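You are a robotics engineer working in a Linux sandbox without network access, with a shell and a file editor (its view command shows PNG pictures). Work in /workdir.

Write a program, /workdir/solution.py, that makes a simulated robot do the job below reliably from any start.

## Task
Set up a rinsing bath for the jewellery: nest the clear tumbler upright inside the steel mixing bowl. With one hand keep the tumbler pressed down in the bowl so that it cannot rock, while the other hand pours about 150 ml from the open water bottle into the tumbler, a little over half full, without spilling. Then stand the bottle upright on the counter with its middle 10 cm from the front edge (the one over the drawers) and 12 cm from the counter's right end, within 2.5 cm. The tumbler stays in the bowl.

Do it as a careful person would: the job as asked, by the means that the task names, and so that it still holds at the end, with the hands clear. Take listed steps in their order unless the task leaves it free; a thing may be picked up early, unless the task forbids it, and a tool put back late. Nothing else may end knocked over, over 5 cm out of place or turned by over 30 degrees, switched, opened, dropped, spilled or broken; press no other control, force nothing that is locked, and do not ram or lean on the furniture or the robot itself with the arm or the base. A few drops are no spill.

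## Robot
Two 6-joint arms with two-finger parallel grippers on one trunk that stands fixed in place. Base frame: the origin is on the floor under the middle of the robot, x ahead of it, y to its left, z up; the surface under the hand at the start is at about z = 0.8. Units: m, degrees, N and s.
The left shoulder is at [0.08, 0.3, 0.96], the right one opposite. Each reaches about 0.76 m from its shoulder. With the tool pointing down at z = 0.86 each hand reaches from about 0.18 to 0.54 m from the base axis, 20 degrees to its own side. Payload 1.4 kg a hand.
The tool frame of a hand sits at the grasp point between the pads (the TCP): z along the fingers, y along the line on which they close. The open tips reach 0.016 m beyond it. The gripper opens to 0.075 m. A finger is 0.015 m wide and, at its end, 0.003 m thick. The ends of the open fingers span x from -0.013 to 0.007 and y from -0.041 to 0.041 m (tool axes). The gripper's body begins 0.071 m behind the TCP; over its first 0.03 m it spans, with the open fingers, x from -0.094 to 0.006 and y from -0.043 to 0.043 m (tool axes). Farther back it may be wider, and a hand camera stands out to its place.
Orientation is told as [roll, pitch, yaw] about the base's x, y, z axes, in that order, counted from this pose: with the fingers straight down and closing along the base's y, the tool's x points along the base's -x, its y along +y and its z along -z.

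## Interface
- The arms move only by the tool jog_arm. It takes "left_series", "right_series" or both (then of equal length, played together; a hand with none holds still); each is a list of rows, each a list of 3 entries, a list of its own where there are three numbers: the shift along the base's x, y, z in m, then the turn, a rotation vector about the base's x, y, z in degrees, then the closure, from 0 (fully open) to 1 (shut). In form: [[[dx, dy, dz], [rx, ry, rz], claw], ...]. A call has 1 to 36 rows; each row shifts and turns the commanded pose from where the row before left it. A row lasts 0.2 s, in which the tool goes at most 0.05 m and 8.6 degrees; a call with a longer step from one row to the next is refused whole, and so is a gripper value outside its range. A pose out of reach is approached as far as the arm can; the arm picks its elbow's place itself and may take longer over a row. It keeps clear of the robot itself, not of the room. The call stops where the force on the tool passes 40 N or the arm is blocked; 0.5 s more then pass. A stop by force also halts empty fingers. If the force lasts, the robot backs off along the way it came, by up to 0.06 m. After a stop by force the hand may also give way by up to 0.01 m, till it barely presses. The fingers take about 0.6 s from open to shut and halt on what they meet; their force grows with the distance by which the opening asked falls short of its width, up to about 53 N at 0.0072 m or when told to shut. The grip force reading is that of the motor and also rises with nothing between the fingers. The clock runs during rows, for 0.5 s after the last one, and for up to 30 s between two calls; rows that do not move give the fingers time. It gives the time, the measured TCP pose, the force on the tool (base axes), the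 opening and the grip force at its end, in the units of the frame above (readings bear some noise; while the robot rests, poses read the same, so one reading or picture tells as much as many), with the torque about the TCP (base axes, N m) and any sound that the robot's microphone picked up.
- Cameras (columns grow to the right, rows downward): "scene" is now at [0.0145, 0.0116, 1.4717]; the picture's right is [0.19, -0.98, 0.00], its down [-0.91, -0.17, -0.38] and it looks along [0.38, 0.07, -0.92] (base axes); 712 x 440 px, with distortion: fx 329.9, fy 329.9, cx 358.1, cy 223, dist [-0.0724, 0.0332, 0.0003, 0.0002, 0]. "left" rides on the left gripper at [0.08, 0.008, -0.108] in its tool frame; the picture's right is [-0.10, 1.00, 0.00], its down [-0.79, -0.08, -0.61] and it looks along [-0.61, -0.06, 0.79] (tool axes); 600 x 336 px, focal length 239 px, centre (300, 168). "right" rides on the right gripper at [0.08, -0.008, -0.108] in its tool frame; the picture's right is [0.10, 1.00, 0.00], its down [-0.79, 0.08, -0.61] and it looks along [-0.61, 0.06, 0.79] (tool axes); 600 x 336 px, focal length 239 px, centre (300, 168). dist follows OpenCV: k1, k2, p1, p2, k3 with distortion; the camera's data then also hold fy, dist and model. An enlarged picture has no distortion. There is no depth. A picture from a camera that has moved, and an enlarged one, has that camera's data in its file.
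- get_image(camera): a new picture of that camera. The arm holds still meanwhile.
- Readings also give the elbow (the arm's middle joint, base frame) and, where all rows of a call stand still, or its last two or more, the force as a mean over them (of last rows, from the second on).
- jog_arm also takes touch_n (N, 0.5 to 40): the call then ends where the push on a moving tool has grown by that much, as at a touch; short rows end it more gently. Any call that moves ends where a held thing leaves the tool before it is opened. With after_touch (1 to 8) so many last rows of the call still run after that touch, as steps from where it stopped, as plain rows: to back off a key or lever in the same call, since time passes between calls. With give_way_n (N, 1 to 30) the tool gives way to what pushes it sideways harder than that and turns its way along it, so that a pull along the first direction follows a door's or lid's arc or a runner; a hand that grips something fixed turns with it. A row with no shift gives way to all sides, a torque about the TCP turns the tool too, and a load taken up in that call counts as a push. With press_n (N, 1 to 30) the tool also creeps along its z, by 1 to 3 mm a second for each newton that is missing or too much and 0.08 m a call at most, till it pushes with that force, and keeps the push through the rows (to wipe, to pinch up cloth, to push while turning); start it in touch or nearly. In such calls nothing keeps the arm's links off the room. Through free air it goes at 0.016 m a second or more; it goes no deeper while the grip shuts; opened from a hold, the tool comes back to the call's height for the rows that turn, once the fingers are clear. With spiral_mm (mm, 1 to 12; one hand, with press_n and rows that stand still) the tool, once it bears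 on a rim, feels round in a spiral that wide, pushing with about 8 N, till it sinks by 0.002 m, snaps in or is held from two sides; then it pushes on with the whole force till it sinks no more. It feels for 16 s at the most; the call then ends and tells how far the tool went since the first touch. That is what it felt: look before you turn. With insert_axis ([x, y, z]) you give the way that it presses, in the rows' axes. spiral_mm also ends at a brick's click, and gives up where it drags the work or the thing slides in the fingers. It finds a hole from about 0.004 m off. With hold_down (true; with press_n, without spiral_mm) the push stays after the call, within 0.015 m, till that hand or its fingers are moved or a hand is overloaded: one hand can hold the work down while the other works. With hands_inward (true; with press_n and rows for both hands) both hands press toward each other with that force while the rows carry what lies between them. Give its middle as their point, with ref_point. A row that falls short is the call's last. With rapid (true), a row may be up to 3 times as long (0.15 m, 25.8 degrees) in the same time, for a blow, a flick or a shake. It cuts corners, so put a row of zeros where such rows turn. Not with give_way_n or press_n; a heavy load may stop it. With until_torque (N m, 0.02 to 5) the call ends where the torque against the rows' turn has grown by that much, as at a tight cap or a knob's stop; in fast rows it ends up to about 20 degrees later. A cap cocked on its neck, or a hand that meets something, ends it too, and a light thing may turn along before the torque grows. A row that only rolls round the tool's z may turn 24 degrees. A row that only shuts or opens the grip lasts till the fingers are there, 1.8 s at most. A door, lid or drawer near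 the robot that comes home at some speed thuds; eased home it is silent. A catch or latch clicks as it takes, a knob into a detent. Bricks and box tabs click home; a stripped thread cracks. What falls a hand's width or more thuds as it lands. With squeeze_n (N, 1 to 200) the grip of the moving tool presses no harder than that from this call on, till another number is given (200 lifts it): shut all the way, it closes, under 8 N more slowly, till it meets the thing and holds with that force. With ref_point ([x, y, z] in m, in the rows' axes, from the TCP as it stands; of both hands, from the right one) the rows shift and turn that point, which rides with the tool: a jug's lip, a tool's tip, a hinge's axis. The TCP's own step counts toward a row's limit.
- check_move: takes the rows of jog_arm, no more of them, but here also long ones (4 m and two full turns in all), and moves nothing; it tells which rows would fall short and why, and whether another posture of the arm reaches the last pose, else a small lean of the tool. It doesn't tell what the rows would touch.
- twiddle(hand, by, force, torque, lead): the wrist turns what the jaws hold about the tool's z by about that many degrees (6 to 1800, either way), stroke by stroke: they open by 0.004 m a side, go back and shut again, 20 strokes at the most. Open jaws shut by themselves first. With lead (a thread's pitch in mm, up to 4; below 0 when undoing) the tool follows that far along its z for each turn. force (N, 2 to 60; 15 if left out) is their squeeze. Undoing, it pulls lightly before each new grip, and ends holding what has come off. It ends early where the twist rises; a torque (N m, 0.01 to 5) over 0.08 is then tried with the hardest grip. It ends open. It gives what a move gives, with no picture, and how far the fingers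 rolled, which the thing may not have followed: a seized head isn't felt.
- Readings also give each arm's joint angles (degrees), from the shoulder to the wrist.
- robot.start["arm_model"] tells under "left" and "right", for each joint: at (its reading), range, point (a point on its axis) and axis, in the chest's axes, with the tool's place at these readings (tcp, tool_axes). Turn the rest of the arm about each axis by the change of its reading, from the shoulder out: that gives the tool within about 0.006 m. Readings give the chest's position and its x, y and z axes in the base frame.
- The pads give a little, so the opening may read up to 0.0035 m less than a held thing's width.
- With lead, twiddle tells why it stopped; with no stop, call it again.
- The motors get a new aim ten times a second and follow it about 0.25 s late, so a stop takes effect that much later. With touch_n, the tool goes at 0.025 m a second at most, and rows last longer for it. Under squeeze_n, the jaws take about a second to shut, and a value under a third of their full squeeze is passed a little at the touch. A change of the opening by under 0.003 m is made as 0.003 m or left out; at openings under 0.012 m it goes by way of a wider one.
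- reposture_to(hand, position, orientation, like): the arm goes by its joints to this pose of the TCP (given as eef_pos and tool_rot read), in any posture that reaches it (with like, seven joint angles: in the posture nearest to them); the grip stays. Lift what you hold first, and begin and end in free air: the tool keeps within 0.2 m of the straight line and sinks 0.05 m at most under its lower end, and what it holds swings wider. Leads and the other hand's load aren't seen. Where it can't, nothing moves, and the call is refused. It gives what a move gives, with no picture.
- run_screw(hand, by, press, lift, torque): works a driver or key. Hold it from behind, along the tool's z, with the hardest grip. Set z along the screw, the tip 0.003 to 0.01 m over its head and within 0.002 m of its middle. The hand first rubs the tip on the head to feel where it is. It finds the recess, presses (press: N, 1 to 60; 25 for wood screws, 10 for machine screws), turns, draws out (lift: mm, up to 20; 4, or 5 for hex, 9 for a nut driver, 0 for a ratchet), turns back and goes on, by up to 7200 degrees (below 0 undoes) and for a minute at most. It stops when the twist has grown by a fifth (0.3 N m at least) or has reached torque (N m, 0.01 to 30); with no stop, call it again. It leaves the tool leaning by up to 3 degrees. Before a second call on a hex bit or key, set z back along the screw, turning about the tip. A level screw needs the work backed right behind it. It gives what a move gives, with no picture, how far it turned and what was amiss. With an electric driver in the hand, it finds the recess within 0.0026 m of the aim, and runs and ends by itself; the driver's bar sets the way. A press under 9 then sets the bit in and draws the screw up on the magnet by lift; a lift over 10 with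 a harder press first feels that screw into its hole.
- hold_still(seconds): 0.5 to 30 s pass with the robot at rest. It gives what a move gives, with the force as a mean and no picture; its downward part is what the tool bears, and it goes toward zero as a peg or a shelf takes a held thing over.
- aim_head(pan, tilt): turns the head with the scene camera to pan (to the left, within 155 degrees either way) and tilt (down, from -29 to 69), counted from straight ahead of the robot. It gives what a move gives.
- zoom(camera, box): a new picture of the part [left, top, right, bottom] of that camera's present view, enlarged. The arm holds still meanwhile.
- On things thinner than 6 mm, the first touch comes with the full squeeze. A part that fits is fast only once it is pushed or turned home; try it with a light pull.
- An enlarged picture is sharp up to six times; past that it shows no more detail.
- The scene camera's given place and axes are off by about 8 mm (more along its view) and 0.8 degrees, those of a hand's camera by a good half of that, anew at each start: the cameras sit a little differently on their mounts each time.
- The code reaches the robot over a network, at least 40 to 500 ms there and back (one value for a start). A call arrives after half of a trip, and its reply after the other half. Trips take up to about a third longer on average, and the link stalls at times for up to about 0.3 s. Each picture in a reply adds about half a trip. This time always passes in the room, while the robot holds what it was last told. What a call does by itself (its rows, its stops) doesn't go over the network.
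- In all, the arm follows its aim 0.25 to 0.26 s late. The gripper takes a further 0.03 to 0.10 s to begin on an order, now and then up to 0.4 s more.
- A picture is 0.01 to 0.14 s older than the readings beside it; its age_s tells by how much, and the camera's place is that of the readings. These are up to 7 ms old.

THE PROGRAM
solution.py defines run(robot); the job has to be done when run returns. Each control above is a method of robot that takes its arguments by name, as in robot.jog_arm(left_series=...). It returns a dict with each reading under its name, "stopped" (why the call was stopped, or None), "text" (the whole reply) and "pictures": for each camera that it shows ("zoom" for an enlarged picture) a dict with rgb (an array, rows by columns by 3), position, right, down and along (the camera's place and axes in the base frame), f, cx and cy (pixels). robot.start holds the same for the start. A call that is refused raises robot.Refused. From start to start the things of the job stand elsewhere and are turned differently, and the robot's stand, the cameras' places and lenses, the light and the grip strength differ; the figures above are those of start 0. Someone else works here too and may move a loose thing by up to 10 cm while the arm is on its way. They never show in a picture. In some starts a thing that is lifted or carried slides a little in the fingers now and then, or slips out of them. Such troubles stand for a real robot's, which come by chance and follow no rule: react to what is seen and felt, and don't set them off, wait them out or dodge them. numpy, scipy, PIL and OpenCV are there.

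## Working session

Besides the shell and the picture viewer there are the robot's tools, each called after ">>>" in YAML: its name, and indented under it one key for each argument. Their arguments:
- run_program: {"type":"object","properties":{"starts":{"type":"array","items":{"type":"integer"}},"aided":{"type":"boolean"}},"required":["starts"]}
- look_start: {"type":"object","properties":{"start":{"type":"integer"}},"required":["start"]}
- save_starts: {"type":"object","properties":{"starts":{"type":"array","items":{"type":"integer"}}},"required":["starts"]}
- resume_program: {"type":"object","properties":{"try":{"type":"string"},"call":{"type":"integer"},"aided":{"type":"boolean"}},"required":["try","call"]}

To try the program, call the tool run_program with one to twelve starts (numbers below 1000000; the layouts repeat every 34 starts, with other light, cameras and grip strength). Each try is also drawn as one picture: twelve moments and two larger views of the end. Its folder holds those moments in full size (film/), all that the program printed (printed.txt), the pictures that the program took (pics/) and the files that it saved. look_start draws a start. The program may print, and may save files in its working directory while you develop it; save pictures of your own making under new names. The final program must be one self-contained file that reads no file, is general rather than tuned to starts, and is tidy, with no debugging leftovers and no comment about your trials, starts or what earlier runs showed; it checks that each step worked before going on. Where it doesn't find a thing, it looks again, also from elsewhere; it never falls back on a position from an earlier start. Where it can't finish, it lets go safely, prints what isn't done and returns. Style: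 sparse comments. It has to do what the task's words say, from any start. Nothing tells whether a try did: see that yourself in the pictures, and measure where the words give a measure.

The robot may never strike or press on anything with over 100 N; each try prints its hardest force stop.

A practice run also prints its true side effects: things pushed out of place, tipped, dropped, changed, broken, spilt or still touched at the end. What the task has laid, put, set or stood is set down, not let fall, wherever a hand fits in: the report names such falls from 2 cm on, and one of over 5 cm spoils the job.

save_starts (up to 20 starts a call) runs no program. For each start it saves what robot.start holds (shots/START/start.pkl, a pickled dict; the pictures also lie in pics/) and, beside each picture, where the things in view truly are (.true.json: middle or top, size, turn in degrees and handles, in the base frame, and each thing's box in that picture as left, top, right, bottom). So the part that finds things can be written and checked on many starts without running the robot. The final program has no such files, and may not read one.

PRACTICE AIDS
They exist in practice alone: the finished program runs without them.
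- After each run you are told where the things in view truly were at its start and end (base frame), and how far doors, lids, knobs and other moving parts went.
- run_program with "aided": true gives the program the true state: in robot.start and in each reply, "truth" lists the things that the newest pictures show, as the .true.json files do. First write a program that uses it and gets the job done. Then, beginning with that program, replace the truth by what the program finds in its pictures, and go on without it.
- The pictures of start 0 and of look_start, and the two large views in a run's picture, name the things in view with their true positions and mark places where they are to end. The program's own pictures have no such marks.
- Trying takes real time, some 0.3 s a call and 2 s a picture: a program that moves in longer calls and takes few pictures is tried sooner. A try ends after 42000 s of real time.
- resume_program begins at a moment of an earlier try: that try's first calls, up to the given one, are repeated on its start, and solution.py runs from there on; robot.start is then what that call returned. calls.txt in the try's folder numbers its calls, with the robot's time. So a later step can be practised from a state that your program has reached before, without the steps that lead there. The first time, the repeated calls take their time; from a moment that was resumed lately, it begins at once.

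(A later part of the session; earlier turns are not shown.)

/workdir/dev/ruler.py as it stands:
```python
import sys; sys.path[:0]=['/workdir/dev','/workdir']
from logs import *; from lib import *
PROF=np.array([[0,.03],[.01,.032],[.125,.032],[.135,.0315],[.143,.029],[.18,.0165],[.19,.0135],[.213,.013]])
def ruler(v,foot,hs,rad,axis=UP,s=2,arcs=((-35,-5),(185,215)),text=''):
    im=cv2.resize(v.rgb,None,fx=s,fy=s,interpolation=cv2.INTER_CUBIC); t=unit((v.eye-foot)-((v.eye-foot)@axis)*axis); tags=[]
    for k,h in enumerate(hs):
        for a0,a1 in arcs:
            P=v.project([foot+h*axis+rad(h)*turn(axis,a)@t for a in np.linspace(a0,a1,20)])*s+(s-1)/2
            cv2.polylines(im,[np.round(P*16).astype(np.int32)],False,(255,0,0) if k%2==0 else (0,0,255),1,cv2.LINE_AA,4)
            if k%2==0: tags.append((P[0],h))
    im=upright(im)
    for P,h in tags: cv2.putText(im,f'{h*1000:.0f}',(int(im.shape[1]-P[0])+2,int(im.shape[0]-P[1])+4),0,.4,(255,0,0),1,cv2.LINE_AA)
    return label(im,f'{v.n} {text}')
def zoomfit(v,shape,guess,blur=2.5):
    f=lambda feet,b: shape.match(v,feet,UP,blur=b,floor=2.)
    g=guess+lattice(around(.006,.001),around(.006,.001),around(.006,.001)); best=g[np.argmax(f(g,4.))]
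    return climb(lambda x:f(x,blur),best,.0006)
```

>>> run_program:
  starts: [1037,1038,1039,1040,1042,1043,1046,1047,1048,1049,1052,1053]

```text
start 1037: the program ran to its end; ended at 479 s after 197 calls; force stops 0; side effects: none; picture: runs/016_start1037/film.png
truly, at the start (base frame, m): tumbler middle [0.482, 0.223, 0.846], turned -166.0 degrees; wash bowl top [0.434, -0.087, 0.804], turned 22.0 degrees; water bottle middle [0.487, -0.286, 0.906], turned -160.0 degrees; counter packing end top [0.49, -0.03, 0.8], turned -90.0 degrees; wash bowl middle [0.434, -0.087, 0.835], turned 22.0 degrees; lid middle [0.56, -0.25, 0.806], turned -90.0 degrees; receipt pad middle [0.665, 0.38, 0.802], turned -90.0 degrees; top right drawer middle [0.541, 0.431, 0.667], slid to 0.0 (shut 0.0, open 0.36); counter scale tare button middle [0.649, 0.14, 0.819], slid to -0.0 (shut 0.0, open 0.002); ink pad middle [0.669, 0.505, 0.806], turned -90.0 degrees; clear key middle [0.647, 0.056, 0.815], slid to -0.0 (shut 0.0, open 0.002); counter scale middle [0.735, 0.195, 0.809], turned -90.0 degrees; rubber stamp middle [0.75, 0.385, 0.839], turned -90.0 degrees; ring box lid middle [0.669, -0.362, 0.84], turned to -0.0 degrees (shut 0.0, open 100.0); ring box middle [0.67, -0.362, 0.818], turned -90.0 degrees; 1 key middle [0.677, 0.056, 0.815], slid to -0.0 (shut 0.0, open 0.002)
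truly, at the end (base frame, m): tumbler middle [0.438, -0.092, 0.85], turned 166.0 degrees; wash bowl top [0.435, -0.09, 0.804], turned 22.0 degrees; water bottle middle [0.45, -0.281, 0.906], turned -136.0 degrees; counter packing end top [0.49, -0.03, 0.8], turned -90.0 degrees; wash bowl middle [0.435, -0.09, 0.835], turned 22.0 degrees; lid middle [0.56, -0.25, 0.806], turned -90.0 degrees; counter scale tare button middle [0.649, 0.14, 0.819], slid to -0.0 (shut 0.0, open 0.002)
truly, parts that move: top right drawer slides from 0 (shut) to 360 (open) mm: 0 at the start, 0 to 0 on the way, 0 at the end; counter scale tare button slides from 0 (shut) to 2 (open) mm: -0 at the start, -0 to -0 on the way, -0 at the end; clear key slides from 0 (shut) to 2 (open) mm: -0 at the start, -0 to -0 on the way, -0 at the end; ring box lid turns from 0 (shut) to 100 (open) degrees: -0 at the start, -0 to -0 on the way, -0 at the end; 1 key slides from 0 (shut) to 2 (open) mm: -0 at the start, -0 to -0 on the way, -0 at the end; long gift box lid turns from 0 (shut) to 100 (open) degrees: -0 at the start, -0 to -0 on the way, -0 at the end; plus key slides from 0 (shut) to 2 (open) mm: -0 at the start, -0 to -0 on the way, -0 at the end; 0 key slides from 0 (shut) to 2 (open) mm: -0 at the start, -0 to -0 on the way, -0 at the end
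the right hand was stopped: stopped in row 7 (right hand): the held thing left the tool; the commanded pose is now the measured one; trying again
Poured about 158 ml.
Done.

start 1038: the program ran to its end; ended at 390 s after 178 calls; force stops 0; side effects: none; picture: runs/016_start1038/film.png
truly, at the start (base frame, m): tumbler middle [0.55, 0.162, 0.846], turned 32.0 degrees; wash bowl top [0.602, -0.089, 0.804], turned -174.0 degrees; water bottle middle [0.52, -0.299, 0.906], turned -47.0 degrees; counter packing end top [0.59, -0.08, 0.8], turned -90.0 degrees; top right drawer middle [0.641, 0.381, 0.667], slid to 0.0 (shut 0.0, open 0.36); lid middle [0.66, -0.3, 0.806], turned -90.0 degrees; wash bowl middle [0.602, -0.089, 0.835], turned -174.0 degrees; receipt pad middle [0.765, 0.33, 0.802], turned -90.0 degrees; ink pad middle [0.769, 0.455, 0.806], turned -90.0 degrees
truly, at the end (base frame, m): tumbler middle [0.602, -0.093, 0.85], turned 21.0 degrees; wash bowl top [0.603, -0.091, 0.804], turned -173.0 degrees; water bottle middle [0.544, -0.332, 0.906], turned -49.0 degrees
truly, parts that move: top right drawer slides from 0 (shut) to 360 (open) mm: 0 at the start, 0 to 0 on the way, 0 at the end; clear key slides from 0 (shut) to 2 (open) mm: -0 at the start, -0 to -0 on the way, -0 at the end; 0 key slides from 0 (shut) to 2 (open) mm: -0 at the start, -0 to -0 on the way, -0 at the end; 1 key slides from 0 (shut) to 2 (open) mm: -0 at the start, -0 to -0 on the way, -0 at the end; counter scale tare button slides from 0 (shut) to 2 (open) mm: -0 at the start, -0 to -0 on the way, -0 at the end; long gift box lid turns from 0 (shut) to 100 (open) degrees: -0 at the start, -0 to -0 on the way, -0 at the end; plus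 key slides from 0 (shut) to 2 (open) mm: -0 at the start, -0 to -0 on the way, -0 at the end; equals key slides from 0 (shut) to 2 (open) mm: -0 at the start, -0 to -0 on the way, -0 at the end
Poured about 150 ml.
Done.

start 1039: the program ran to its end; ended at 395 s after 169 calls; force stops 0; side effects: none; picture: runs/016_start1039/film.png
truly, at the start (base frame, m): tumbler middle [0.498, 0.253, 0.846], turned 161.0 degrees; wash bowl top [0.476, 0.015, 0.804], turned 1.0 degrees; water bottle middle [0.529, -0.226, 0.906], turned -30.0 degrees; lid middle [0.61, -0.2, 0.806], turned -90.0 degrees; wash bowl middle [0.476, 0.015, 0.835], turned 1.0 degrees; ring box lid middle [0.719, -0.312, 0.84], turned to -0.0 degrees (shut 0.0, open 100.0); ring box middle [0.72, -0.312, 0.818], turned -90.0 degrees; top right drawer middle [0.591, 0.481, 0.667], slid to 0.0 (shut 0.0, open 0.36); receipt pad middle [0.715, 0.43, 0.802], turned -90.0 degrees; long gift box lid middle [0.722, -0.145, 0.879], turned to -0.0 degrees (shut 0.0, open 100.0); long gift box middle [0.722, -0.145, 0.837], turned -90.0 degrees; clear key middle [0.697, 0.106, 0.815], slid to -0.0 (shut 0.0, open 0.002); 0 key middle [0.697, 0.075, 0.815], slid to -0.0 (shut 0.0, open 0.002); 1 key middle [0.727, 0.106, 0.815], slid to -0.0 (shut 0.0, open 0.002); counter scale middle [0.785, 0.245, 0.809], turned -90.0 degrees; equals key middle [0.697, 0.044, 0.815], slid to -0.0 (shut 0.0, open 0.002)
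truly, at the end (base frame, m): tumbler middle [0.477, 0.011, 0.85], turned 139.0 degrees; wash bowl top [0.476, 0.015, 0.804], turned 1.0 degrees; water bottle middle [0.496, -0.234, 0.906], turned -32.0 degrees; wash bowl middle [0.476, 0.015, 0.835], turned 1.0 degrees; lid middle [0.61, -0.2, 0.806], turned -90.0 degrees
truly, parts that move: ring box lid turns from 0 (shut) to 100 (open) degrees: -0 at the start, -0 to -0 on the way, -0 at the end; top right drawer slides from 0 (shut) to 360 (open) mm: 0 at the start, 0 to 0 on the way, 0 at the end; long gift box lid turns from 0 (shut) to 100 (open) degrees: -0 at the start, -0 to -0 on the way, -0 at the end; clear key slides from 0 (shut) to 2 (open) mm: -0 at the start, -0 to -0 on the way, -0 at the end; 0 key slides from 0 (shut) to 2 (open) mm: -0 at the start, -0 to -0 on the way, -0 at the end; 1 key slides from 0 (shut) to 2 (open) mm: -0 at the start, -0 to -0 on the way, -0 at the end; equals key slides from 0 (shut) to 2 (open) mm: -0 at the start, -0 to -0 on the way, -0 at the end; plus key slides from 0 (shut) to 2 (open) mm: -0 at the start, -0 to -0 on the way, -0 at the end
Poured about 143 ml.
Done.

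start 1040: the program ran to its end; ended at 510 s after 208 calls; force stops 0; side effects: none; picture: runs/016_start1040/film.png
truly, at the start (base frame, m): tumbler middle [0.583, 0.274, 0.846], turned 144.0 degrees; wash bowl top [0.584, 0.008, 0.804], turned 25.0 degrees; water bottle middle [0.517, -0.232, 0.906], turned 118.0 degrees; counter packing end top [0.59, -0.03, 0.8], turned -90.0 degrees; wash bowl middle [0.584, 0.008, 0.835], turned 25.0 degrees; top right drawer middle [0.641, 0.431, 0.667], slid to 0.0 (shut 0.0, open 0.36); lid middle [0.66, -0.25, 0.806], turned -90.0 degrees; receipt pad middle [0.765, 0.38, 0.802], turned -90.0 degrees; counter scale tare button middle [0.749, 0.14, 0.819], slid to -0.0 (shut 0.0, open 0.002); clear key middle [0.747, 0.057, 0.815], slid to -0.0 (shut 0.0, open 0.002); ink pad middle [0.769, 0.505, 0.806], turned -90.0 degrees; 0 key middle [0.747, 0.026, 0.815], slid to -0.0 (shut 0.0, open 0.002)
truly, at the end (base frame, m): tumbler middle [0.587, 0.006, 0.85], turned 112.0 degrees; water bottle middle [0.548, -0.282, 0.906], turned 111.0 degrees; counter packing end top [0.59, -0.03, 0.8], turned -90.0 degrees; wash bowl middle [0.585, 0.007, 0.835], turned 25.0 degrees
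truly, parts that move: top right drawer slides from 0 (shut) to 360 (open) mm: 0 at the start, 0 to 0 on the way, 0 at the end; counter scale tare button slides from 0 (shut) to 2 (open) mm: -0 at the start, -0 to -0 on the way, -0 at the end; clear key slides from 0 (shut) to 2 (open) mm: -0 at the start, -0 to -0 on the way, -0 at the end; 0 key slides from 0 (shut) to 2 (open) mm: -0 at the start, -0 to -0 on the way, -0 at the end; 1 key slides from 0 (shut) to 2 (open) mm: -0 at the start, -0 to -0 on the way, -0 at the end; equals key slides from 0 (shut) to 2 (open) mm: -0 at the start, -0 to -0 on the way, -0 at the end; 2 key slides from 0 (shut) to 2 (open) mm: -0 at the start, -0 to -0 on the way, -0 at the end; plus key slides from 0 (shut) to 2 (open) mm: -0 at the start, -0 to -0 on the way, -0 at the end
the tumbler is not where it was seen; trying again
Poured about 151 ml.
Done.

start 1042: the program ran to its end; ended at 1095 s after 521 calls; force stops 0; side effects: none; picture: runs/016_start1042/film.png
truly, at the start (base frame, m): tumbler middle [0.596, 0.095, 0.846], turned -79.0 degrees; wash bowl top [0.477, -0.075, 0.804], turned 179.0 degrees; water bottle middle [0.519, -0.296, 0.906], turned 116.0 degrees; counter packing end top [0.54, -0.08, 0.8], turned -90.0 degrees; wash bowl middle [0.477, -0.075, 0.835], turned 179.0 degrees; top right drawer middle [0.591, 0.381, 0.667], slid to 0.0 (shut 0.0, open 0.36); lid middle [0.61, -0.3, 0.806], turned -90.0 degrees; receipt pad middle [0.715, 0.33, 0.802], turned -90.0 degrees; ink pad middle [0.719, 0.455, 0.806], turned -90.0 degrees; counter scale tare button middle [0.699, 0.09, 0.819], slid to -0.0 (shut 0.0, open 0.002); rubber stamp middle [0.8, 0.335, 0.839], turned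 -90.0 degrees; long gift box lid middle [0.722, -0.245, 0.879], turned to -0.0 degrees (shut 0.0, open 100.0); counter scale middle [0.785, 0.145, 0.809], turned -90.0 degrees; long gift box middle [0.722, -0.245, 0.837], turned -90.0 degrees; clear key middle [0.697, 0.007, 0.815], slid to -0.0 (shut 0.0, open 0.002); ink pad lid middle [0.791, 0.455, 0.804], turned to 178.0 degrees (shut 0.0, open 178.0)
truly, at the end (base frame, m): tumbler middle [0.475, -0.072, 0.85], turned -105.0 degrees; wash bowl top [0.477, -0.075, 0.804], turned 179.0 degrees; water bottle middle [0.496, -0.327, 0.906], turned 102.0 degrees; counter packing end top [0.54, -0.08, 0.8], turned -90.0 degrees; wash bowl middle [0.477, -0.075, 0.835], turned 179.0 degrees; lid middle [0.61, -0.3, 0.806], turned -90.0 degrees
truly, parts that move: top right drawer slides from 0 (shut) to 360 (open) mm: 0 at the start, 0 to 0 on the way, 0 at the end; counter scale tare button slides from 0 (shut) to 2 (open) mm: -0 at the start, -0 to -0 on the way, -0 at the end; long gift box lid turns from 0 (shut) to 100 (open) degrees: -0 at the start, -0 to -0 on the way, -0 at the end; clear key slides from 0 (shut) to 2 (open) mm: -0 at the start, -0 to -0 on the way, -0 at the end; ink pad lid turns from 0 (shut) to 178 (open) degrees: 178 at the start, 178 to 178 on the way, 178 at the end; ring box lid turns from 0 (shut) to 100 (open) degrees: -0 at the start, -0 to -0 on the way, -0 at the end; 0 key slides from 0 (shut) to 2 (open) mm: -0 at the start, -0 to -0 on the way, -0 at the end; 1 key slides from 0 (shut) to 2 (open) mm: -0 at the start, -0 to -0 on the way, -0 at the end
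the right hand was stopped: stopped in row 4 (right hand): the held thing left the tool; the commanded pose is now the measured one; trying again
the bottle has slid too far in the fingers; trying again
the bottle has slid too far in the fingers; trying again
the bottle has slid too far in the fingers; trying again
the bottle did not come up; trying again
the bottle has slid too far in the fingers; trying again
Poured about 144 ml.
Done.

start 1043: the program ran to its end; ended at 975 s after 441 calls; force stops 0; side effects: none; picture: runs/016_start1043/film.png
truly, at the start (base frame, m): tumbler middle [0.398, 0.156, 0.846], turned -83.0 degrees; wash bowl top [0.438, -0.071, 0.804], turned -1.0 degrees; water bottle middle [0.441, -0.275, 0.906], turned 75.0 degrees; counter packing end top [0.49, -0.08, 0.8], turned -90.0 degrees; lid middle [0.56, -0.3, 0.806], turned -90.0 degrees; wash bowl middle [0.438, -0.071, 0.835], turned -1.0 degrees; top right drawer middle [0.541, 0.381, 0.667], slid to 0.0 (shut 0.0, open 0.36); receipt pad middle [0.665, 0.33, 0.802], turned -90.0 degrees; ink pad middle [0.669, 0.455, 0.806], turned -90.0 degrees; counter scale tare button middle [0.649, 0.09, 0.819], slid to -0.0 (shut 0.0, open 0.002); rubber stamp middle [0.75, 0.335, 0.839], turned -90.0 degrees; long gift box lid middle [0.672, -0.245, 0.879], turned to -0.0 degrees (shut 0.0, open 100.0); long gift box middle [0.672, -0.245, 0.837], turned -90.0 degrees; counter scale middle [0.735, 0.145, 0.809], turned -90.0 degrees; ring box lid middle [0.669, -0.412, 0.84], turned to -0.0 degrees (shut 0.0, open 100.0); ink pad lid middle [0.741, 0.455, 0.804], turned to 178.0 degrees (shut 0.0, open 178.0)
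truly, at the end (base frame, m): tumbler middle [0.433, -0.086, 0.85], turned -31.0 degrees; wash bowl top [0.432, -0.089, 0.804], turned -14.0 degrees; water bottle middle [0.449, -0.326, 0.906], turned 73.0 degrees; counter packing end top [0.49, -0.08, 0.8], turned -90.0 degrees; wash bowl middle [0.432, -0.089, 0.835], turned -14.0 degrees; lid middle [0.56, -0.3, 0.806], turned -90.0 degrees; counter scale tare button middle [0.649, 0.09, 0.819], slid to -0.0 (shut 0.0, open 0.002)
truly, parts that move: top right drawer slides from 0 (shut) to 360 (open) mm: 0 at the start, 0 to 0 on the way, 0 at the end; counter scale tare button slides from 0 (shut) to 2 (open) mm: -0 at the start, -0 to -0 on the way, -0 at the end; long gift box lid turns from 0 (shut) to 100 (open) degrees: -0 at the start, -0 to -0 on the way, -0 at the end; ring box lid turns from 0 (shut) to 100 (open) degrees: -0 at the start, -0 to -0 on the way, -0 at the end; ink pad lid turns from 0 (shut) to 178 (open) degrees: 178 at the start, 178 to 178 on the way, 178 at the end; plus key slides from 0 (shut) to 2 (open) mm: -0 at the start, -0 to -0 on the way, -0 at the end; equals key slides from 0 (shut) to 2 (open) mm: -0 at the start, -0 to -0 on the way, -0 at the end; clear key slides from 0 (shut) to 2 (open) mm: -0 at the start, -0 to -0 on the way, -0 at the end
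the bowl is not where it was seen; trying again
the bowl is not where it was seen; trying again
the bowl is not where it was seen; trying again
the bowl is not where it was seen; trying again
the left hand was stopped: stopped in row 15 (left hand): the held thing left the tool; the commanded pose is now the measured one; trying again
the bottle is not where it was seen; trying again
the bottle is not where it was seen; trying again
the bottle has slid too far in the fingers; trying again
the bottle is not where it was seen; trying again
the bottle did not come up; trying again
the bottle has slid too far in the fingers; trying again
the bottle is not where it was seen; trying again
Poured about 144 ml.
Done.

start 1046: the program ran to its end; ended at 1401 s after 659 calls; force stops 0; side effects: none; picture: runs/016_start1046/film.png
truly, at the start (base frame, m): tumbler middle [0.458, 0.252, 0.846], turned 9.0 degrees; water bottle middle [0.591, -0.205, 0.906], turned -71.0 degrees; counter packing end top [0.54, -0.08, 0.8], turned -90.0 degrees; lid middle [0.61, -0.3, 0.806], turned -90.0 degrees; long gift box lid middle [0.722, -0.245, 0.879], turned to -0.0 degrees (shut 0.0, open 100.0); long gift box middle [0.722, -0.245, 0.837], turned -90.0 degrees; ring box lid middle [0.719, -0.412, 0.84], turned to -0.0 degrees (shut 0.0, open 100.0); ring box middle [0.72, -0.412, 0.818], turned -90.0 degrees; wash bowl middle [0.554, 0.026, 0.835], turned 10.0 degrees; top right drawer middle [0.591, 0.381, 0.667], slid to 0.0 (shut 0.0, open 0.36); equals key middle [0.697, -0.056, 0.815], slid to -0.0 (shut 0.0, open 0.002); 0 key middle [0.697, -0.025, 0.815], slid to -0.0 (shut 0.0, open 0.002); 3 key middle [0.727, -0.056, 0.815], slid to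 -0.0 (shut 0.0, open 0.002); receipt pad middle [0.715, 0.33, 0.802], turned -90.0 degrees; clear key middle [0.697, 0.006, 0.815], slid to -0.0 (shut 0.0, open 0.002); 2 key middle [0.727, -0.025, 0.815], slid to -0.0 (shut 0.0, open 0.002)
truly, at the end (base frame, m): tumbler middle [0.554, 0.027, 0.85], turned -11.0 degrees; water bottle middle [0.505, -0.328, 0.906], turned -108.0 degrees; counter packing end top [0.54, -0.08, 0.8], turned -90.0 degrees; wash bowl middle [0.554, 0.026, 0.835], turned 11.0 degrees; lid middle [0.61, -0.3, 0.806], turned -90.0 degrees
truly, parts that move: long gift box lid turns from 0 (shut) to 100 (open) degrees: -0 at the start, -0 to -0 on the way, -0 at the end; ring box lid turns from 0 (shut) to 100 (open) degrees: -0 at the start, -0 to -0 on the way, -0 at the end; top right drawer slides from 0 (shut) to 360 (open) mm: 0 at the start, 0 to 0 on the way, 0 at the end; equals key slides from 0 (shut) to 2 (open) mm: -0 at the start, -0 to -0 on the way, -0 at the end; 0 key slides from 0 (shut) to 2 (open) mm: -0 at the start, -0 to -0 on the way, -0 at the end; 3 key slides from 0 (shut) to 2 (open) mm: -0 at the start, -0 to -0 on the way, -0 at the end; clear key slides from 0 (shut) to 2 (open) mm: -0 at the start, -0 to -0 on the way, -0 at the end; 2 key slides from 0 (shut) to 2 (open) mm: -0 at the start, -0 to -0 on the way, -0 at the end
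the right hand was stopped: stopped in row 14 (right hand): the held thing left the tool; the commanded pose is now the measured one; trying again
the bottle has slid too far in the fingers; trying again
the bottle has slid too far in the fingers; trying again
the bottle has slid too far in the fingers; trying again
the bottle did not come up; trying again
the bottle did not come up; trying again
the bottle did not come up; trying again
the bottle did not come up; trying again
the bottle has slid too far in the fingers; trying again
Poured about 140 ml.
Done.

start 1047: the program ran to its end; ended at 508 s after 232 calls; force stops 0; side effects: none; picture: runs/016_start1047/film.png
truly, at the start (base frame, m): tumbler middle [0.404, 0.202, 0.846], turned -37.0 degrees; wash bowl top [0.437, 0.024, 0.804], turned 5.0 degrees; water bottle middle [0.555, -0.168, 0.906], turned 142.0 degrees; counter packing end top [0.49, -0.03, 0.8], turned -90.0 degrees; lid middle [0.56, -0.25, 0.806], turned -90.0 degrees; ring box lid middle [0.669, -0.362, 0.84], turned to -0.0 degrees (shut 0.0, open 100.0); wash bowl middle [0.437, 0.024, 0.835], turned 5.0 degrees; ring box middle [0.67, -0.362, 0.818], turned -90.0 degrees; receipt pad middle [0.665, 0.38, 0.802], turned -90.0 degrees; top right drawer middle [0.541, 0.431, 0.667], slid to 0.0 (shut 0.0, open 0.36); long gift box lid middle [0.672, -0.195, 0.879], turned to -0.0 degrees (shut 0.0, open 100.0); long gift box middle [0.672, -0.195, 0.837], turned -90.0 degrees; counter scale tare button middle [0.649, 0.14, 0.819], slid to -0.0 (shut 0.0, open 0.002); ink pad middle [0.669, 0.505, 0.806], turned -90.0 degrees; clear key middle [0.647, 0.056, 0.815], slid to -0.0 (shut 0.0, open 0.002); counter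 scale middle [0.735, 0.195, 0.809], turned -90.0 degrees
truly, at the end (base frame, m): tumbler middle [0.436, 0.026, 0.85], turned -73.0 degrees; wash bowl top [0.437, 0.024, 0.804], turned 4.0 degrees; water bottle middle [0.453, -0.279, 0.906], turned 157.0 degrees; counter packing end top [0.49, -0.03, 0.8], turned -90.0 degrees; wash bowl middle [0.437, 0.024, 0.835], turned 4.0 degrees; lid middle [0.56, -0.25, 0.806], turned -90.0 degrees; counter scale tare button middle [0.649, 0.14, 0.819], slid to -0.0 (shut 0.0, open 0.002)
truly, parts that move: ring box lid turns from 0 (shut) to 100 (open) degrees: -0 at the start, -0 to -0 on the way, -0 at the end; top right drawer slides from 0 (shut) to 360 (open) mm: 0 at the start, 0 to 0 on the way, 0 at the end; long gift box lid turns from 0 (shut) to 100 (open) degrees: -0 at the start, -0 to -0 on the way, -0 at the end; counter scale tare button slides from 0 (shut) to 2 (open) mm: -0 at the start, -0 to -0 on the way, -0 at the end; clear key slides from 0 (shut) to 2 (open) mm: -0 at the start, -0 to -0 on the way, -0 at the end; plus key slides from 0 (shut) to 2 (open) mm: -0 at the start, -0 to -0 on the way, -0 at the end; minus key slides from 0 (shut) to 2 (open) mm: -0 at the start, -0 to -0 on the way, -0 at the end; equals key slides from 0 (shut) to 2 (open) mm: -0 at the start, -0 to -0 on the way, -0 at the end
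the tumbler is not where it was seen; trying again
Poured about 148 ml.
Done.

start 1048: the program ran to its end; ended at 461 s after 208 calls; force stops 0; side effects: none; picture: runs/016_start1048/film.png
truly, at the start (base frame, m): tumbler middle [0.553, 0.278, 0.846], turned -155.0 degrees; water bottle middle [0.481, -0.228, 0.906], turned -128.0 degrees; counter packing end top [0.54, -0.03, 0.8], turned -90.0 degrees; lid middle [0.61, -0.25, 0.806], turned -90.0 degrees; top right drawer middle [0.591, 0.431, 0.667], slid to 0.0 (shut 0.0, open 0.36); wash bowl middle [0.527, -0.002, 0.835], turned 76.0 degrees; receipt pad middle [0.715, 0.38, 0.802], turned -90.0 degrees; ink pad middle [0.719, 0.505, 0.806], turned -90.0 degrees; clear key middle [0.697, 0.057, 0.815], slid to -0.0 (shut 0.0, open 0.002); counter scale middle [0.785, 0.195, 0.809], turned -90.0 degrees; 0 key middle [0.697, 0.026, 0.815], slid to -0.0 (shut 0.0, open 0.002); 1 key middle [0.727, 0.057, 0.815], slid to -0.0 (shut 0.0, open 0.002); rubber stamp middle [0.8, 0.385, 0.839], turned -90.0 degrees; long gift box lid middle [0.722, -0.195, 0.879], turned to -0.0 degrees (shut 0.0, open 100.0); equals key middle [0.697, -0.005, 0.815], slid to -0.0 (shut 0.0, open 0.002); long gift box middle [0.722, -0.195, 0.837], turned -90.0 degrees
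truly, at the end (base frame, m): tumbler middle [0.525, -0.001, 0.85], turned 167.0 degrees; water bottle middle [0.496, -0.28, 0.906], turned -139.0 degrees; wash bowl middle [0.527, -0.002, 0.835], turned 76.0 degrees; lid middle [0.61, -0.25, 0.806], turned -90.0 degrees
truly, parts that move: top right drawer slides from 0 (shut) to 360 (open) mm: 0 at the start, 0 to 0 on the way, 0 at the end; clear key slides from 0 (shut) to 2 (open) mm: -0 at the start, -0 to -0 on the way, -0 at the end; 0 key slides from 0 (shut) to 2 (open) mm: -0 at the start, -0 to -0 on the way, -0 at the end; 1 key slides from 0 (shut) to 2 (open) mm: -0 at the start, -0 to -0 on the way, -0 at the end; long gift box lid turns from 0 (shut) to 100 (open) degrees: -0 at the start, -0 to -0 on the way, -0 at the end; equals key slides from 0 (shut) to 2 (open) mm: -0 at the start, -0 to -0 on the way, -0 at the end; 2 key slides from 0 (shut) to 2 (open) mm: -0 at the start, -0 to -0 on the way, -0 at the end; 4 key slides from 0 (shut) to 2 (open) mm: -0 at the start, -0 to -0 on the way, -0 at the end
the tumbler is not where it was seen; trying again
Poured about 150 ml.
Done.

start 1049: the program ran to its end; ended at 405 s after 164 calls; force stops 0; side effects: none; picture: runs/016_start1049/film.png
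truly, at the start (base frame, m): tumbler middle [0.626, 0.223, 0.846], turned 11.0 degrees; wash bowl top [0.541, 0.05, 0.804], turned 95.0 degrees; water bottle middle [0.545, -0.238, 0.906], turned 70.0 degrees; counter packing end top [0.59, 0.02, 0.8], turned -90.0 degrees; wash bowl middle [0.541, 0.05, 0.835], turned 95.0 degrees; lid middle [0.66, -0.2, 0.806], turned -90.0 degrees; counter scale tare button middle [0.749, 0.19, 0.819], slid to -0.0 (shut 0.0, open 0.002); ring box lid middle [0.769, -0.312, 0.84], turned to -0.0 degrees (shut 0.0, open 100.0); top right drawer middle [0.641, 0.481, 0.667], slid to 0.0 (shut 0.0, open 0.36); ring box middle [0.77, -0.312, 0.818], turned -90.0 degrees; receipt pad middle [0.765, 0.43, 0.802], turned -90.0 degrees; clear key middle [0.747, 0.107, 0.815], slid to -0.0 (shut 0.0, open 0.002); long gift box lid middle [0.772, -0.145, 0.879], turned to -0.0 degrees (shut 0.0, open 100.0); long gift box middle [0.772, -0.145, 0.837], turned -90.0 degrees; 0 key middle [0.747, 0.076, 0.815], slid to -0.0 (shut 0.0, open 0.002); 1 key middle [0.777, 0.107, 0.815], slid to -0.0 (shut 0.0, open 0.002)
truly, at the end (base frame, m): tumbler middle [0.542, 0.051, 0.85], turned -9.0 degrees; water bottle middle [0.55, -0.229, 0.906], turned 72.0 degrees; counter packing end top [0.59, 0.02, 0.8], turned -90.0 degrees; wash bowl middle [0.541, 0.05, 0.835], turned 95.0 degrees
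truly, parts that move: counter scale tare button slides from 0 (shut) to 2 (open) mm: -0 at the start, -0 to -0 on the way, -0 at the end; ring box lid turns from 0 (shut) to 100 (open) degrees: -0 at the start, -0 to -0 on the way, -0 at the end; top right drawer slides from 0 (shut) to 360 (open) mm: 0 at the start, 0 to 0 on the way, 0 at the end; clear key slides from 0 (shut) to 2 (open) mm: -0 at the start, -0 to -0 on the way, -0 at the end; long gift box lid turns from 0 (shut) to 100 (open) degrees: -0 at the start, -0 to -0 on the way, -0 at the end; 0 key slides from 0 (shut) to 2 (open) mm: -0 at the start, -0 to -0 on the way, -0 at the end; 1 key slides from 0 (shut) to 2 (open) mm: -0 at the start, -0 to -0 on the way, -0 at the end; equals key slides from 0 (shut) to 2 (open) mm: -0 at the start, -0 to -0 on the way, -0 at the end
Poured about 141 ml.
Done.

start 1052: the program ran to its end; ended at 440 s after 193 calls; force stops 0; side effects: none; picture: runs/016_start1052/film.png
truly, at the start (base frame, m): tumbler middle [0.458, 0.15, 0.846], turned -61.0 degrees; wash bowl top [0.484, -0.03, 0.804], turned 80.0 degrees; water bottle middle [0.493, -0.192, 0.906], turned 8.0 degrees; counter packing end top [0.49, -0.08, 0.8], turned -90.0 degrees; lid middle [0.56, -0.3, 0.806], turned -90.0 degrees; top right drawer middle [0.541, 0.381, 0.667], slid to 0.0 (shut 0.0, open 0.36); long gift box lid middle [0.672, -0.245, 0.879], turned to -0.0 degrees (shut 0.0, open 100.0); receipt pad middle [0.665, 0.33, 0.802], turned -90.0 degrees; long gift box middle [0.672, -0.245, 0.837], turned -90.0 degrees; wash bowl middle [0.484, -0.03, 0.835], turned 80.0 degrees; ring box lid middle [0.669, -0.412, 0.84], turned to -0.0 degrees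 (shut 0.0, open 100.0); ring box middle [0.67, -0.412, 0.818], turned -90.0 degrees; ink pad middle [0.669, 0.455, 0.806], turned -90.0 degrees; counter scale tare button middle [0.649, 0.09, 0.819], slid to -0.0 (shut 0.0, open 0.002); plus key middle [0.647, -0.087, 0.815], slid to -0.0 (shut 0.0, open 0.002); equals key middle [0.647, -0.056, 0.815], slid to -0.0 (shut 0.0, open 0.002)
truly, at the end (base frame, m): tumbler middle [0.48, -0.029, 0.85], turned -75.0 degrees; water bottle middle [0.447, -0.327, 0.906], turned 14.0 degrees; counter packing end top [0.49, -0.08, 0.8], turned -90.0 degrees; lid middle [0.56, -0.3, 0.806], turned -90.0 degrees; wash bowl middle [0.484, -0.03, 0.835], turned 79.0 degrees
truly, parts that move: top right drawer slides from 0 (shut) to 360 (open) mm: 0 at the start, 0 to 0 on the way, 0 at the end; long gift box lid turns from 0 (shut) to 100 (open) degrees: -0 at the start, -0 to -0 on the way, -0 at the end; ring box lid turns from 0 (shut) to 100 (open) degrees: -0 at the start, -0 to -0 on the way, -0 at the end; counter scale tare button slides from 0 (shut) to 2 (open) mm: -0 at the start, -0 to -0 on the way, -0 at the end; plus key slides from 0 (shut) to 2 (open) mm: -0 at the start, -0 to -0 on the way, -0 at the end; equals key slides from 0 (shut) to 2 (open) mm: -0 at the start, -0 to -0 on the way, -0 at the end; minus key slides from 0 (shut) to 2 (open) mm: -0 at the start, -0 to -0 on the way, -0 at the end; 3 key slides from 0 (shut) to 2 (open) mm: -0 at the start, -0 to -0 on the way, -0 at the end
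Poured about 153 ml.
Done.

start 1053: the program ran to its end; ended at 431 s after 161 calls; force stops 0; side effects: none; picture: runs/016_start1053/film.png
truly, at the start (base frame, m): tumbler middle [0.58, 0.135, 0.846], turned 14.0 degrees; wash bowl top [0.464, -0.022, 0.804], turned -176.0 degrees; water bottle middle [0.432, -0.183, 0.906], turned 148.0 degrees; lid middle [0.61, -0.25, 0.806], turned -90.0 degrees; wash bowl middle [0.464, -0.022, 0.835], turned -176.0 degrees; top right drawer middle [0.591, 0.431, 0.667], slid to 0.0 (shut 0.0, open 0.36); ring box lid middle [0.719, -0.362, 0.84], turned to -0.0 degrees (shut 0.0, open 100.0); ring box middle [0.72, -0.362, 0.818], turned -90.0 degrees; receipt pad middle [0.715, 0.38, 0.802], turned -90.0 degrees; long gift box lid middle [0.722, -0.195, 0.879], turned to -0.0 degrees (shut 0.0, open 100.0); long gift box middle [0.722, -0.195, 0.837], turned -90.0 degrees; counter scale tare button middle [0.699, 0.14, 0.819], slid to -0.0 (shut 0.0, open 0.002); ink pad middle [0.719, 0.505, 0.806], turned -90.0 degrees; clear key middle [0.697, 0.056, 0.815], slid to -0.0 (shut 0.0, open 0.002); plus key middle [0.697, -0.037, 0.815], slid to -0.0 (shut 0.0, open 0.002); counter scale middle [0.785, 0.195, 0.809], turned -90.0 degrees
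truly, at the end (base frame, m): tumbler middle [0.461, -0.025, 0.85], turned 2.0 degrees; water bottle middle [0.496, -0.281, 0.906], turned 108.0 degrees; wash bowl middle [0.464, -0.022, 0.835], turned -176.0 degrees; lid middle [0.61, -0.25, 0.806], turned -90.0 degrees
truly, parts that move: top right drawer slides from 0 (shut) to 360 (open) mm: 0 at the start, 0 to 0 on the way, 0 at the end; ring box lid turns from 0 (shut) to 100 (open) degrees: -0 at the start, -0 to -0 on the way, -0 at the end; long gift box lid turns from 0 (shut) to 100 (open) degrees: -0 at the start, -0 to -0 on the way, -0 at the end; counter scale tare button slides from 0 (shut) to 2 (open) mm: -0 at the start, -0 to -0 on the way, -0 at the end; clear key slides from 0 (shut) to 2 (open) mm: -0 at the start, -0 to -0 on the way, -0 at the end; plus key slides from 0 (shut) to 2 (open) mm: -0 at the start, -0 to -0 on the way, -0 at the end; equals key slides from 0 (shut) to 2 (open) mm: -0 at the start, -0 to -0 on the way, -0 at the end; minus key slides from 0 (shut) to 2 (open) mm: -0 at the start, -0 to -0 on the way, -0 at the end
Poured about 139 ml.
Done.
```

```bash
cd /workdir; cat dev/fill.py; python dev/fill.py 016_start1037 016_start1038 016_start1039 016_start1040 016_start1042 016_start1043; for d in runs/016_*; do echo "$d: $(grep POURED $d/notes.txt | awk '{printf "%s ", $3}') | top: $(grep ' top ' $d/notes.txt | awk '{printf "%s(%s) ", $3, $7}')"; done
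```

```text
import sys; sys.path[:0]=['/workdir/dev','/workdir']
from ruler import *
import logs
def last_views(d):
    "calibrated last left close-up of a dev run"
    log=load(d)
    keep=[i for i,(n,kw,e) in enumerate(log) if n in('get_image','zoom') and kw['camera']=='left']
    class R:
        start=log[0][2]
        def get_image(s,camera): return s.reply
    r=R(); rd=dict(r.start); h=Hand(r,'left',rd); vs=[]
    for i,(n,kw,e) in enumerate(log):
        if 'left_eef_pos' in e: rd.update(e)
        if i in keep[:3]+keep[-2:]:
            r.reply={'pictures':{'left':list(e['pictures'].values())[0]}}
            v=h.look() if i==keep[-2] else h.picture(); v.n=i; vs.append(v)
            if len(vs)==3: h.calibrate(vs)
    h.place_camera(vs[-1]); return vs[-2],vs[-1]
ims=[]
for d in sys.argv[1:]:
    w,v=last_views(d); g=v.on_level(np.array(v.grey.shape[::-1])/2,.864)-.06*UP
    f,s=refine(w,TUMBLER,g,.012); f,s=zoomfit(v,TUMBLER,f)
    im=ruler(v,f,np.arange(.044,.066,.005),lambda h:.0335+.04*h,s=1.3,arcs=((-30,-3),(183,205)),text=d[4:]); ims.append(label(im[100:,230:560].copy(),d[4:]))
sheet(ims,5 if len(ims)==5 else 4,'/workdir/view/a.png')
runs/016_start1037: 0.00 86.2 138.4 158.4  | top: 80.0(8.10) 82.3(8.70) 82.8(8.40) 
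runs/016_start1038: 0.00 80.9 149.9  | top: 80.0(6.90) 82.5(6.90) 
runs/016_start1039: 0.00 105.5 143.3  | top: 80.0(9.40) 82.0(9.60) 
runs/016_start1040: 0.00 53.2 113.5 150.9  | top: 80.0(8.10) 83.5(8.80) 85.2(8.00) 
runs/016_start1042: 0.00 99.5 135.1 133.0 130.7 138.9 144.4  | top: 80.0(8.30) 81.0(8.50) 80.2(8.70) 80.4(8.60) 80.2(8.00) 
runs/016_start1043: 0.00 127.4 134.7 143.8  | top: 80.0(8.40) 80.3(9.50) 81.0(9.60) 
runs/016_start1046: 0.00 -0.85 88.0 91.7 128.0 134.5 135.6 136.2 140.3  | top: 80.0(8.00) 81.4(8.50) 81.4(8.30) 82.1(8.00) 82.0(8.30) 
runs/016_start1047: 0.00 71.9 111.8 148.1  | top: 80.0(8.10) 82.8(8.50) 83.7(8.30) 
runs/016_start1048: 0.00 77.2 131.3 150.0  | top: 80.0(7.30) 82.6(9.30) 83.5(8.40) 
runs/016_start1049: 0.00 90.0 141.2  | top: 80.0(9.20) 82.2(9.50) 
runs/016_start1052: 0.00 72.3 117.7 153.0  | top: 80.0(7.30) 82.8(6.60) 84.3(7.90) 
runs/016_start1053: 0.00 113.1 139.4  | top: 80.0(8.20) 81.7(8.50) 
```

View /workdir/view/a.png

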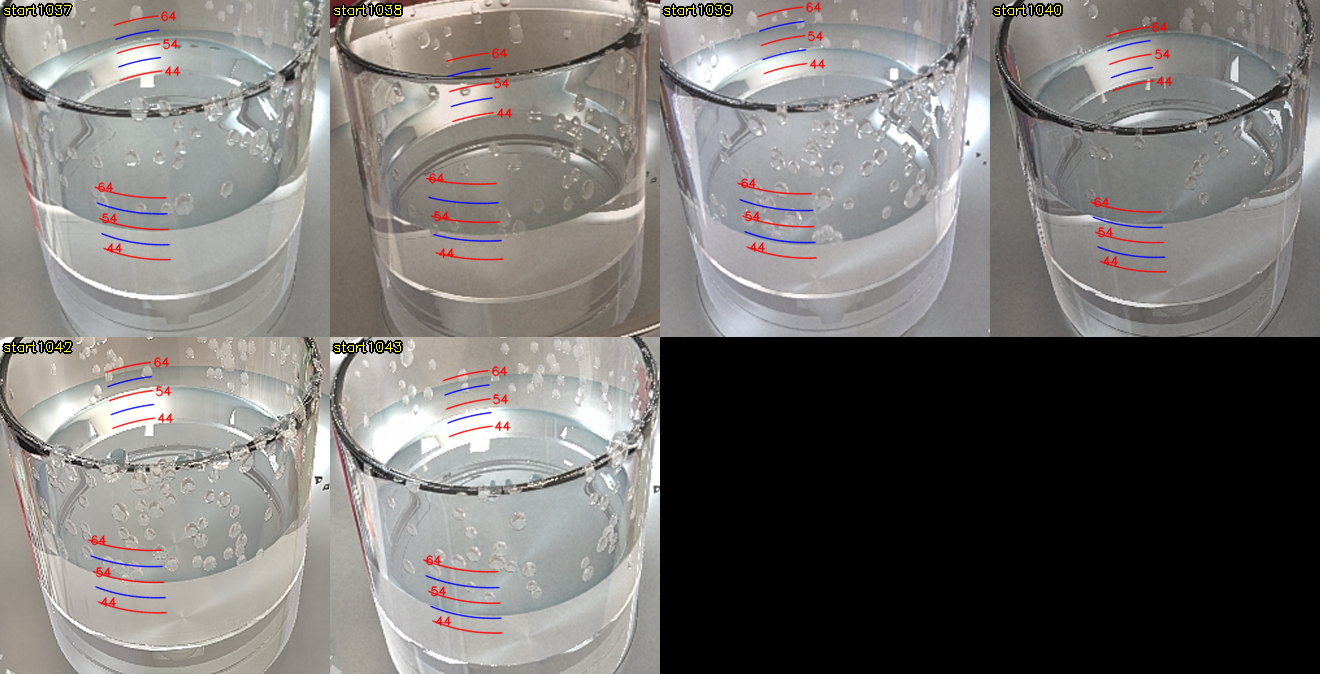

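```bash
cd /workdir; python dev/fill.py 016_start1046 016_start1047 016_start1048 016_start1049 016_start1052 016_start1053; cat dev/ruler.py; for d in runs/016_*; do echo "$d: $(grep '  weigh' $d/notes.txt | awk '{printf "%s/%s ", $3, $4}')"; done
```

```text
import sys; sys.path[:0]=['/workdir/dev','/workdir']
from logs import *; from lib import *
PROF=np.array([[0,.03],[.01,.032],[.125,.032],[.135,.0315],[.143,.029],[.18,.0165],[.19,.0135],[.213,.013]])
def ruler(v,foot,hs,rad,axis=UP,s=2,arcs=((-35,-5),(185,215)),text=''):
    im=cv2.resize(v.rgb,None,fx=s,fy=s,interpolation=cv2.INTER_CUBIC); t=unit((v.eye-foot)-((v.eye-foot)@axis)*axis); tags=[]
    for k,h in enumerate(hs):
        for a0,a1 in arcs:
            P=v.project([foot+h*axis+rad(h)*turn(axis,a)@t for a in np.linspace(a0,a1,20)])*s+(s-1)/2
            cv2.polylines(im,[np.round(P*16).astype(np.int32)],False,(255,0,0) if k%2==0 else (0,0,255),1,cv2.LINE_AA,4)
            if k%2==0: tags.append((P[0],h))
    im=upright(im)
    for P,h in tags: cv2.putText(im,f'{h*1000:.0f}',(int(im.shape[1]-P[0])+2,int(im.shape[0]-P[1])+4),0,.4,(255,0,0),1,cv2.LINE_AA)
    return label(im,f'{v.n} {text}')
def zoomfit(v,shape,guess,blur=2.5):
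    f=lambda feet,b: shape.match(v,feet,UP,blur=b,floor=2.)
    g=guess+lattice(around(.006,.001),around(.006,.001),around(.006,.001)); best=g[np.argmax(f(g,4.))]
    return climb(lambda x:f(x,blur),best,.0006)
runs/016_start1037: 5.21/5.31 4.37/4.29 3.81/3.72 3.61/3.50 
runs/016_start1038: 5.54/5.34 4.65/4.49 3.85/3.81 
runs/016_start1039: 5.31/5.16 4.17/4.03 3.73/3.66 
runs/016_start1040: 5.23/5.02 4.62/4.48 3.98/3.82 3.58/3.42 
runs/016_start1042: 5.40/5.30 4.34/4.21 3.94/3.85 3.93/3.90 3.94/3.94 3.80/3.90 3.78/3.81 
runs/016_start1043: 5.14/5.12 3.75/3.77 3.70/3.67 3.49/3.68 
runs/016_start1046: 5.45/5.36 5.40/5.42 4.49/4.42 4.41/4.43 4.04/4.01 4.00/3.91 4.01/3.88 4.03/3.85 3.98/3.81 
runs/016_start1047: 5.30/5.06 4.52/4.29 4.13/3.83 3.76/3.41 
runs/016_start1048: 5.26/5.20 4.47/4.33 3.88/3.76 3.72/3.51 
runs/016_start1049: 5.31/5.18 4.34/4.22 3.80/3.65 
runs/016_start1052: 5.29/5.21 4.56/4.39 4.08/3.90 3.61/3.60 
runs/016_start1053: 5.34/5.35 4.13/4.12 3.82/3.87 
```

View /workdir/view/a.png

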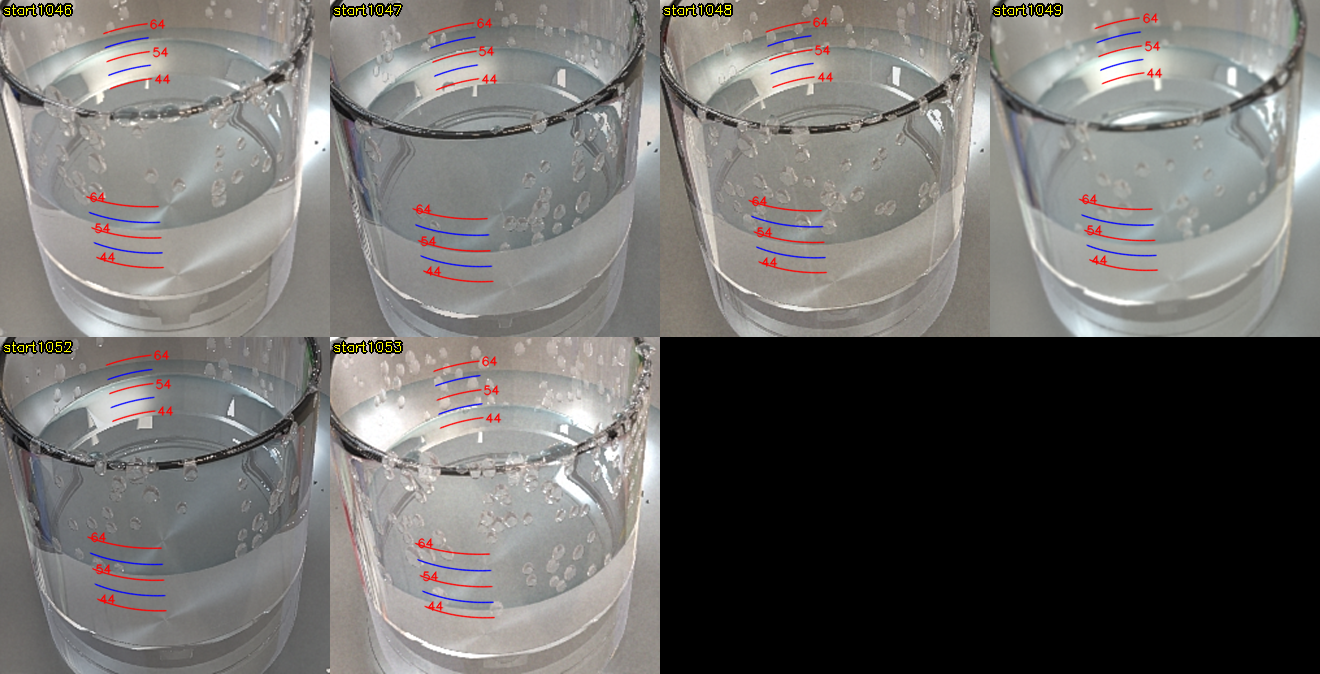

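```bash
cd /workdir; ls -t dev | head -60 | tr '\n' ' '; echo; for d in runs/01[0-4]*; do echo "$d $(ls $d/pics | grep -c scene) $(grep -c aim_head $d/calls.txt)"; done; grep -n "level" runs/012_start24/solution.py | tail; grep -n "level" runs/013_start24/solution.py | tail -5
```

```text
mock.py tail.py lab10.py lab9.py replay.py lab8.py lab7.py labcache.py lab6.py tr.py fill.py geo3.py f3.py f2.py f1.py weigh.py ruler.py fric.py x1.py logs.py data.py base.py lev.py see.py e6.py geo2.py geo.py truth.py truecam.py e5.py e4.py rig.py e3.py util.py mont.py e2.py t_kin.py kin.py summ.py 
runs/010_start14 2 0
runs/010_start5 2 0
runs/011_start1 2 0
runs/011_start14 2 0
runs/012_start14 2 1
runs/012_start24 2 0
runs/012_start5 2 1
runs/013_start24 2 0
runs/013_start31 2 0
runs/013_start5 2 0
runs/013_start52 2 0
runs/014_start15 2 0
runs/014_start2 2 0
runs/014_start24 2 0
runs/014_start25 2 0
runs/014_start30 2 0
runs/014_start31 2 0
43:    """Tool axes with the fingers leaning out from straight down (0) toward level (90)."""
88:        level = height(q)
89:        return np.array([level - height(q + 0.01 * e) for e in np.eye(6)]) / np.radians(0.01) / self.STIFFNESS
157:    def on_level(self, pixels, z):
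483:    def level(self, views, reach, firmness):
505:        self.level(views, 8.75, 0.2)
509:        self.level([view], 2.5, 8)
536:        self.level(views, 8.75, 0.2)
540:        self.level([view], 2.5, 8)
732:        def level(h):
736:        level(0.17)
759:            level(0.125)
```

```bash
cd /workdir; ls runs/012_start14/pics | tail -8; grep -n "aim_head" -A3 runs/012_start14/calls.txt; grep -n "aim_head" -B4 -A8 runs/012_start14/solution.py; cat dev/lev.py | head -30; cat dev/weigh.py | head -30
```

```text
183_zoom.json
183_zoom.png
184_right.json
184_right.png
185_zoom.json
185_zoom.png
186_zoom.json
186_zoom.png
32:32 53.0 s aim_head
33-33 53.1 s zoom
34-34 55.0 s jog_arm
35-35 56.2 s jog_arm
735-    for c in cameras:
736-        if c == 'scene':
737-            if not hasattr(job, '_aimed'):
738-                job._aimed = 1; d = job.bowl + 0.1 * UP - [0, 0, 1.47]
739:                job.readings.update(job.robot.aim_head(pan=float(bearing(d)), tilt=float(np.degrees(np.arctan2(-d[2], np.hypot(d[0], d[1]))))))
740-            job.robot.zoom(camera='scene', box=[356 - 89, 220 - 55, 356 + 89, 220 + 55])
741-        else:
742-            h = getattr(job, c); h.close_up(h.look(), target, radius)
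def lines_of(view, shortest=16):
    found = cv2.createLineSegmentDetector().detect(view.grey)[0]
    ends = np.zeros((0, 2, 2)) if found is None else found.reshape(-1, 2, 2).astype(float)
    ends = ends[np.linalg.norm(ends[:, 1] - ends[:, 0], axis=1) > shortest]
    return ends[sample(view.free, ends.mean(1)[None])[0] > 0.5] if len(ends) else ends


def squareness(view):
    """A score for small turns of the camera (about its own axes): how many straight edges then run along the room's axes."""
    ends = lines_of(view)
    length = np.linalg.norm(ends[:, 1] - ends[:, 0], axis=1)
    a, b = view.rays(ends[:, 0]), view.rays(ends[:, 1])
    normal, middle = (m / np.linalg.norm(m, axis=1)[:, None] for m in (np.cross(a, b), a + b))
    leverage = np.maximum(np.sqrt(1 - middle ** 2), 0.15)
    axes = view.axes.copy()

    def score(turns, blur=0.0):
        turned = np.einsum('kij,nj->kni', Rot.from_rotvec(turns @ axes, degrees=True).as_matrix(), normal)
        off = (np.abs(turned) / leverage).min(-1)
        return np.exp(-0.5 * off ** 2 / ((0.004 + 0.35 / length) ** 2 + blur ** 2)) @ np.sqrt(length)
    return score


def finger_fit(view, tool, mount, width):
    """A score for shifts of the camera on its mount: how well the fingers' dark outline then lies on the picture's."""
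    points, tangents = [], []
    for side in (-1, 1):
        knots = (FINGER + [0, width / 2, 0]) * [1, side, 1]
        for a, b, n in zip(knots, knots[1:], (14, 4, 2, 6, 12)):
            points += [a + (b - a) * (k + 0.5) / n for k in range(n)]
import sys,os; sys.path[:0]=['/workdir/dev','/workdir']
from logs import *; from lib import *
np.set_printoptions(precision=2,suppress=True,linewidth=190)
def track(d,side):
    log=load(d)
    class R: start=log[0][2]
    rd=dict(R.start); h=Hand(R,side,rd); aim=h.read(); out={}
    for i,(n,kw,e) in enumerate(log):
        if n=='jog_arm' and side+'_series' in kw:
            for s,t,c in kw[side+'_series']: aim=aim[0]+s,turn(t,1)@aim[1]
            rd.update(e); out[i]=(h.chain.inverse(*aim,-10),h.joints(),aim,h.read(),e)
    return out,h,log
def groups(d):
    T,h,log=track(d,'right'); ns=[i for i in T if 'right_mean force' in T[i][4] and T[i][4]['right_gripper_width']<.07 and len(log[i][1]['right_series'])>8]
    G=[[ns[0]]]
    for a,b in zip(ns,ns[1:]): G[-1].append(b) if b==a+1 else G.append([b])
    return T,h,log,G
if __name__=='__main__':
  for d in sys.argv[1:]:
    T,h,log,G=groups(d); print(d); base=None
    for g in G:
        X=np.array([np.r_[(T[n][0]-T[n][1])[1:5],(T[n][2][0]-T[n][3][0])*1000,(T[n][0]-T[n][1])[1:4].sum(),T[n][4]['right_mean force'][2]] for n in g]); q=T[g[0]][1]
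        gv=h.chain.give(q,np.zeros(3)); S=np.r_[-gv[1:5],-(h.chain.forward(q+gv)[0]-h.chain.forward(q)[0])*1000,-gv[1:4].sum(),-1]
        m=X.mean(0); sd=np.sqrt((X[::2].var(0,ddof=1)+X[1::2].var(0,ddof=1))/2)
        if base is None: base=m; print('    abs j2 j3 j4 j5 x y z pitch Fz',m/S,' sd',sd/abs(S))
        else: print('    ml',((base-m)/S*102).round(),' fric',(X[::2].mean(0)-X[1::2].mean(0))[:3]/2)
```

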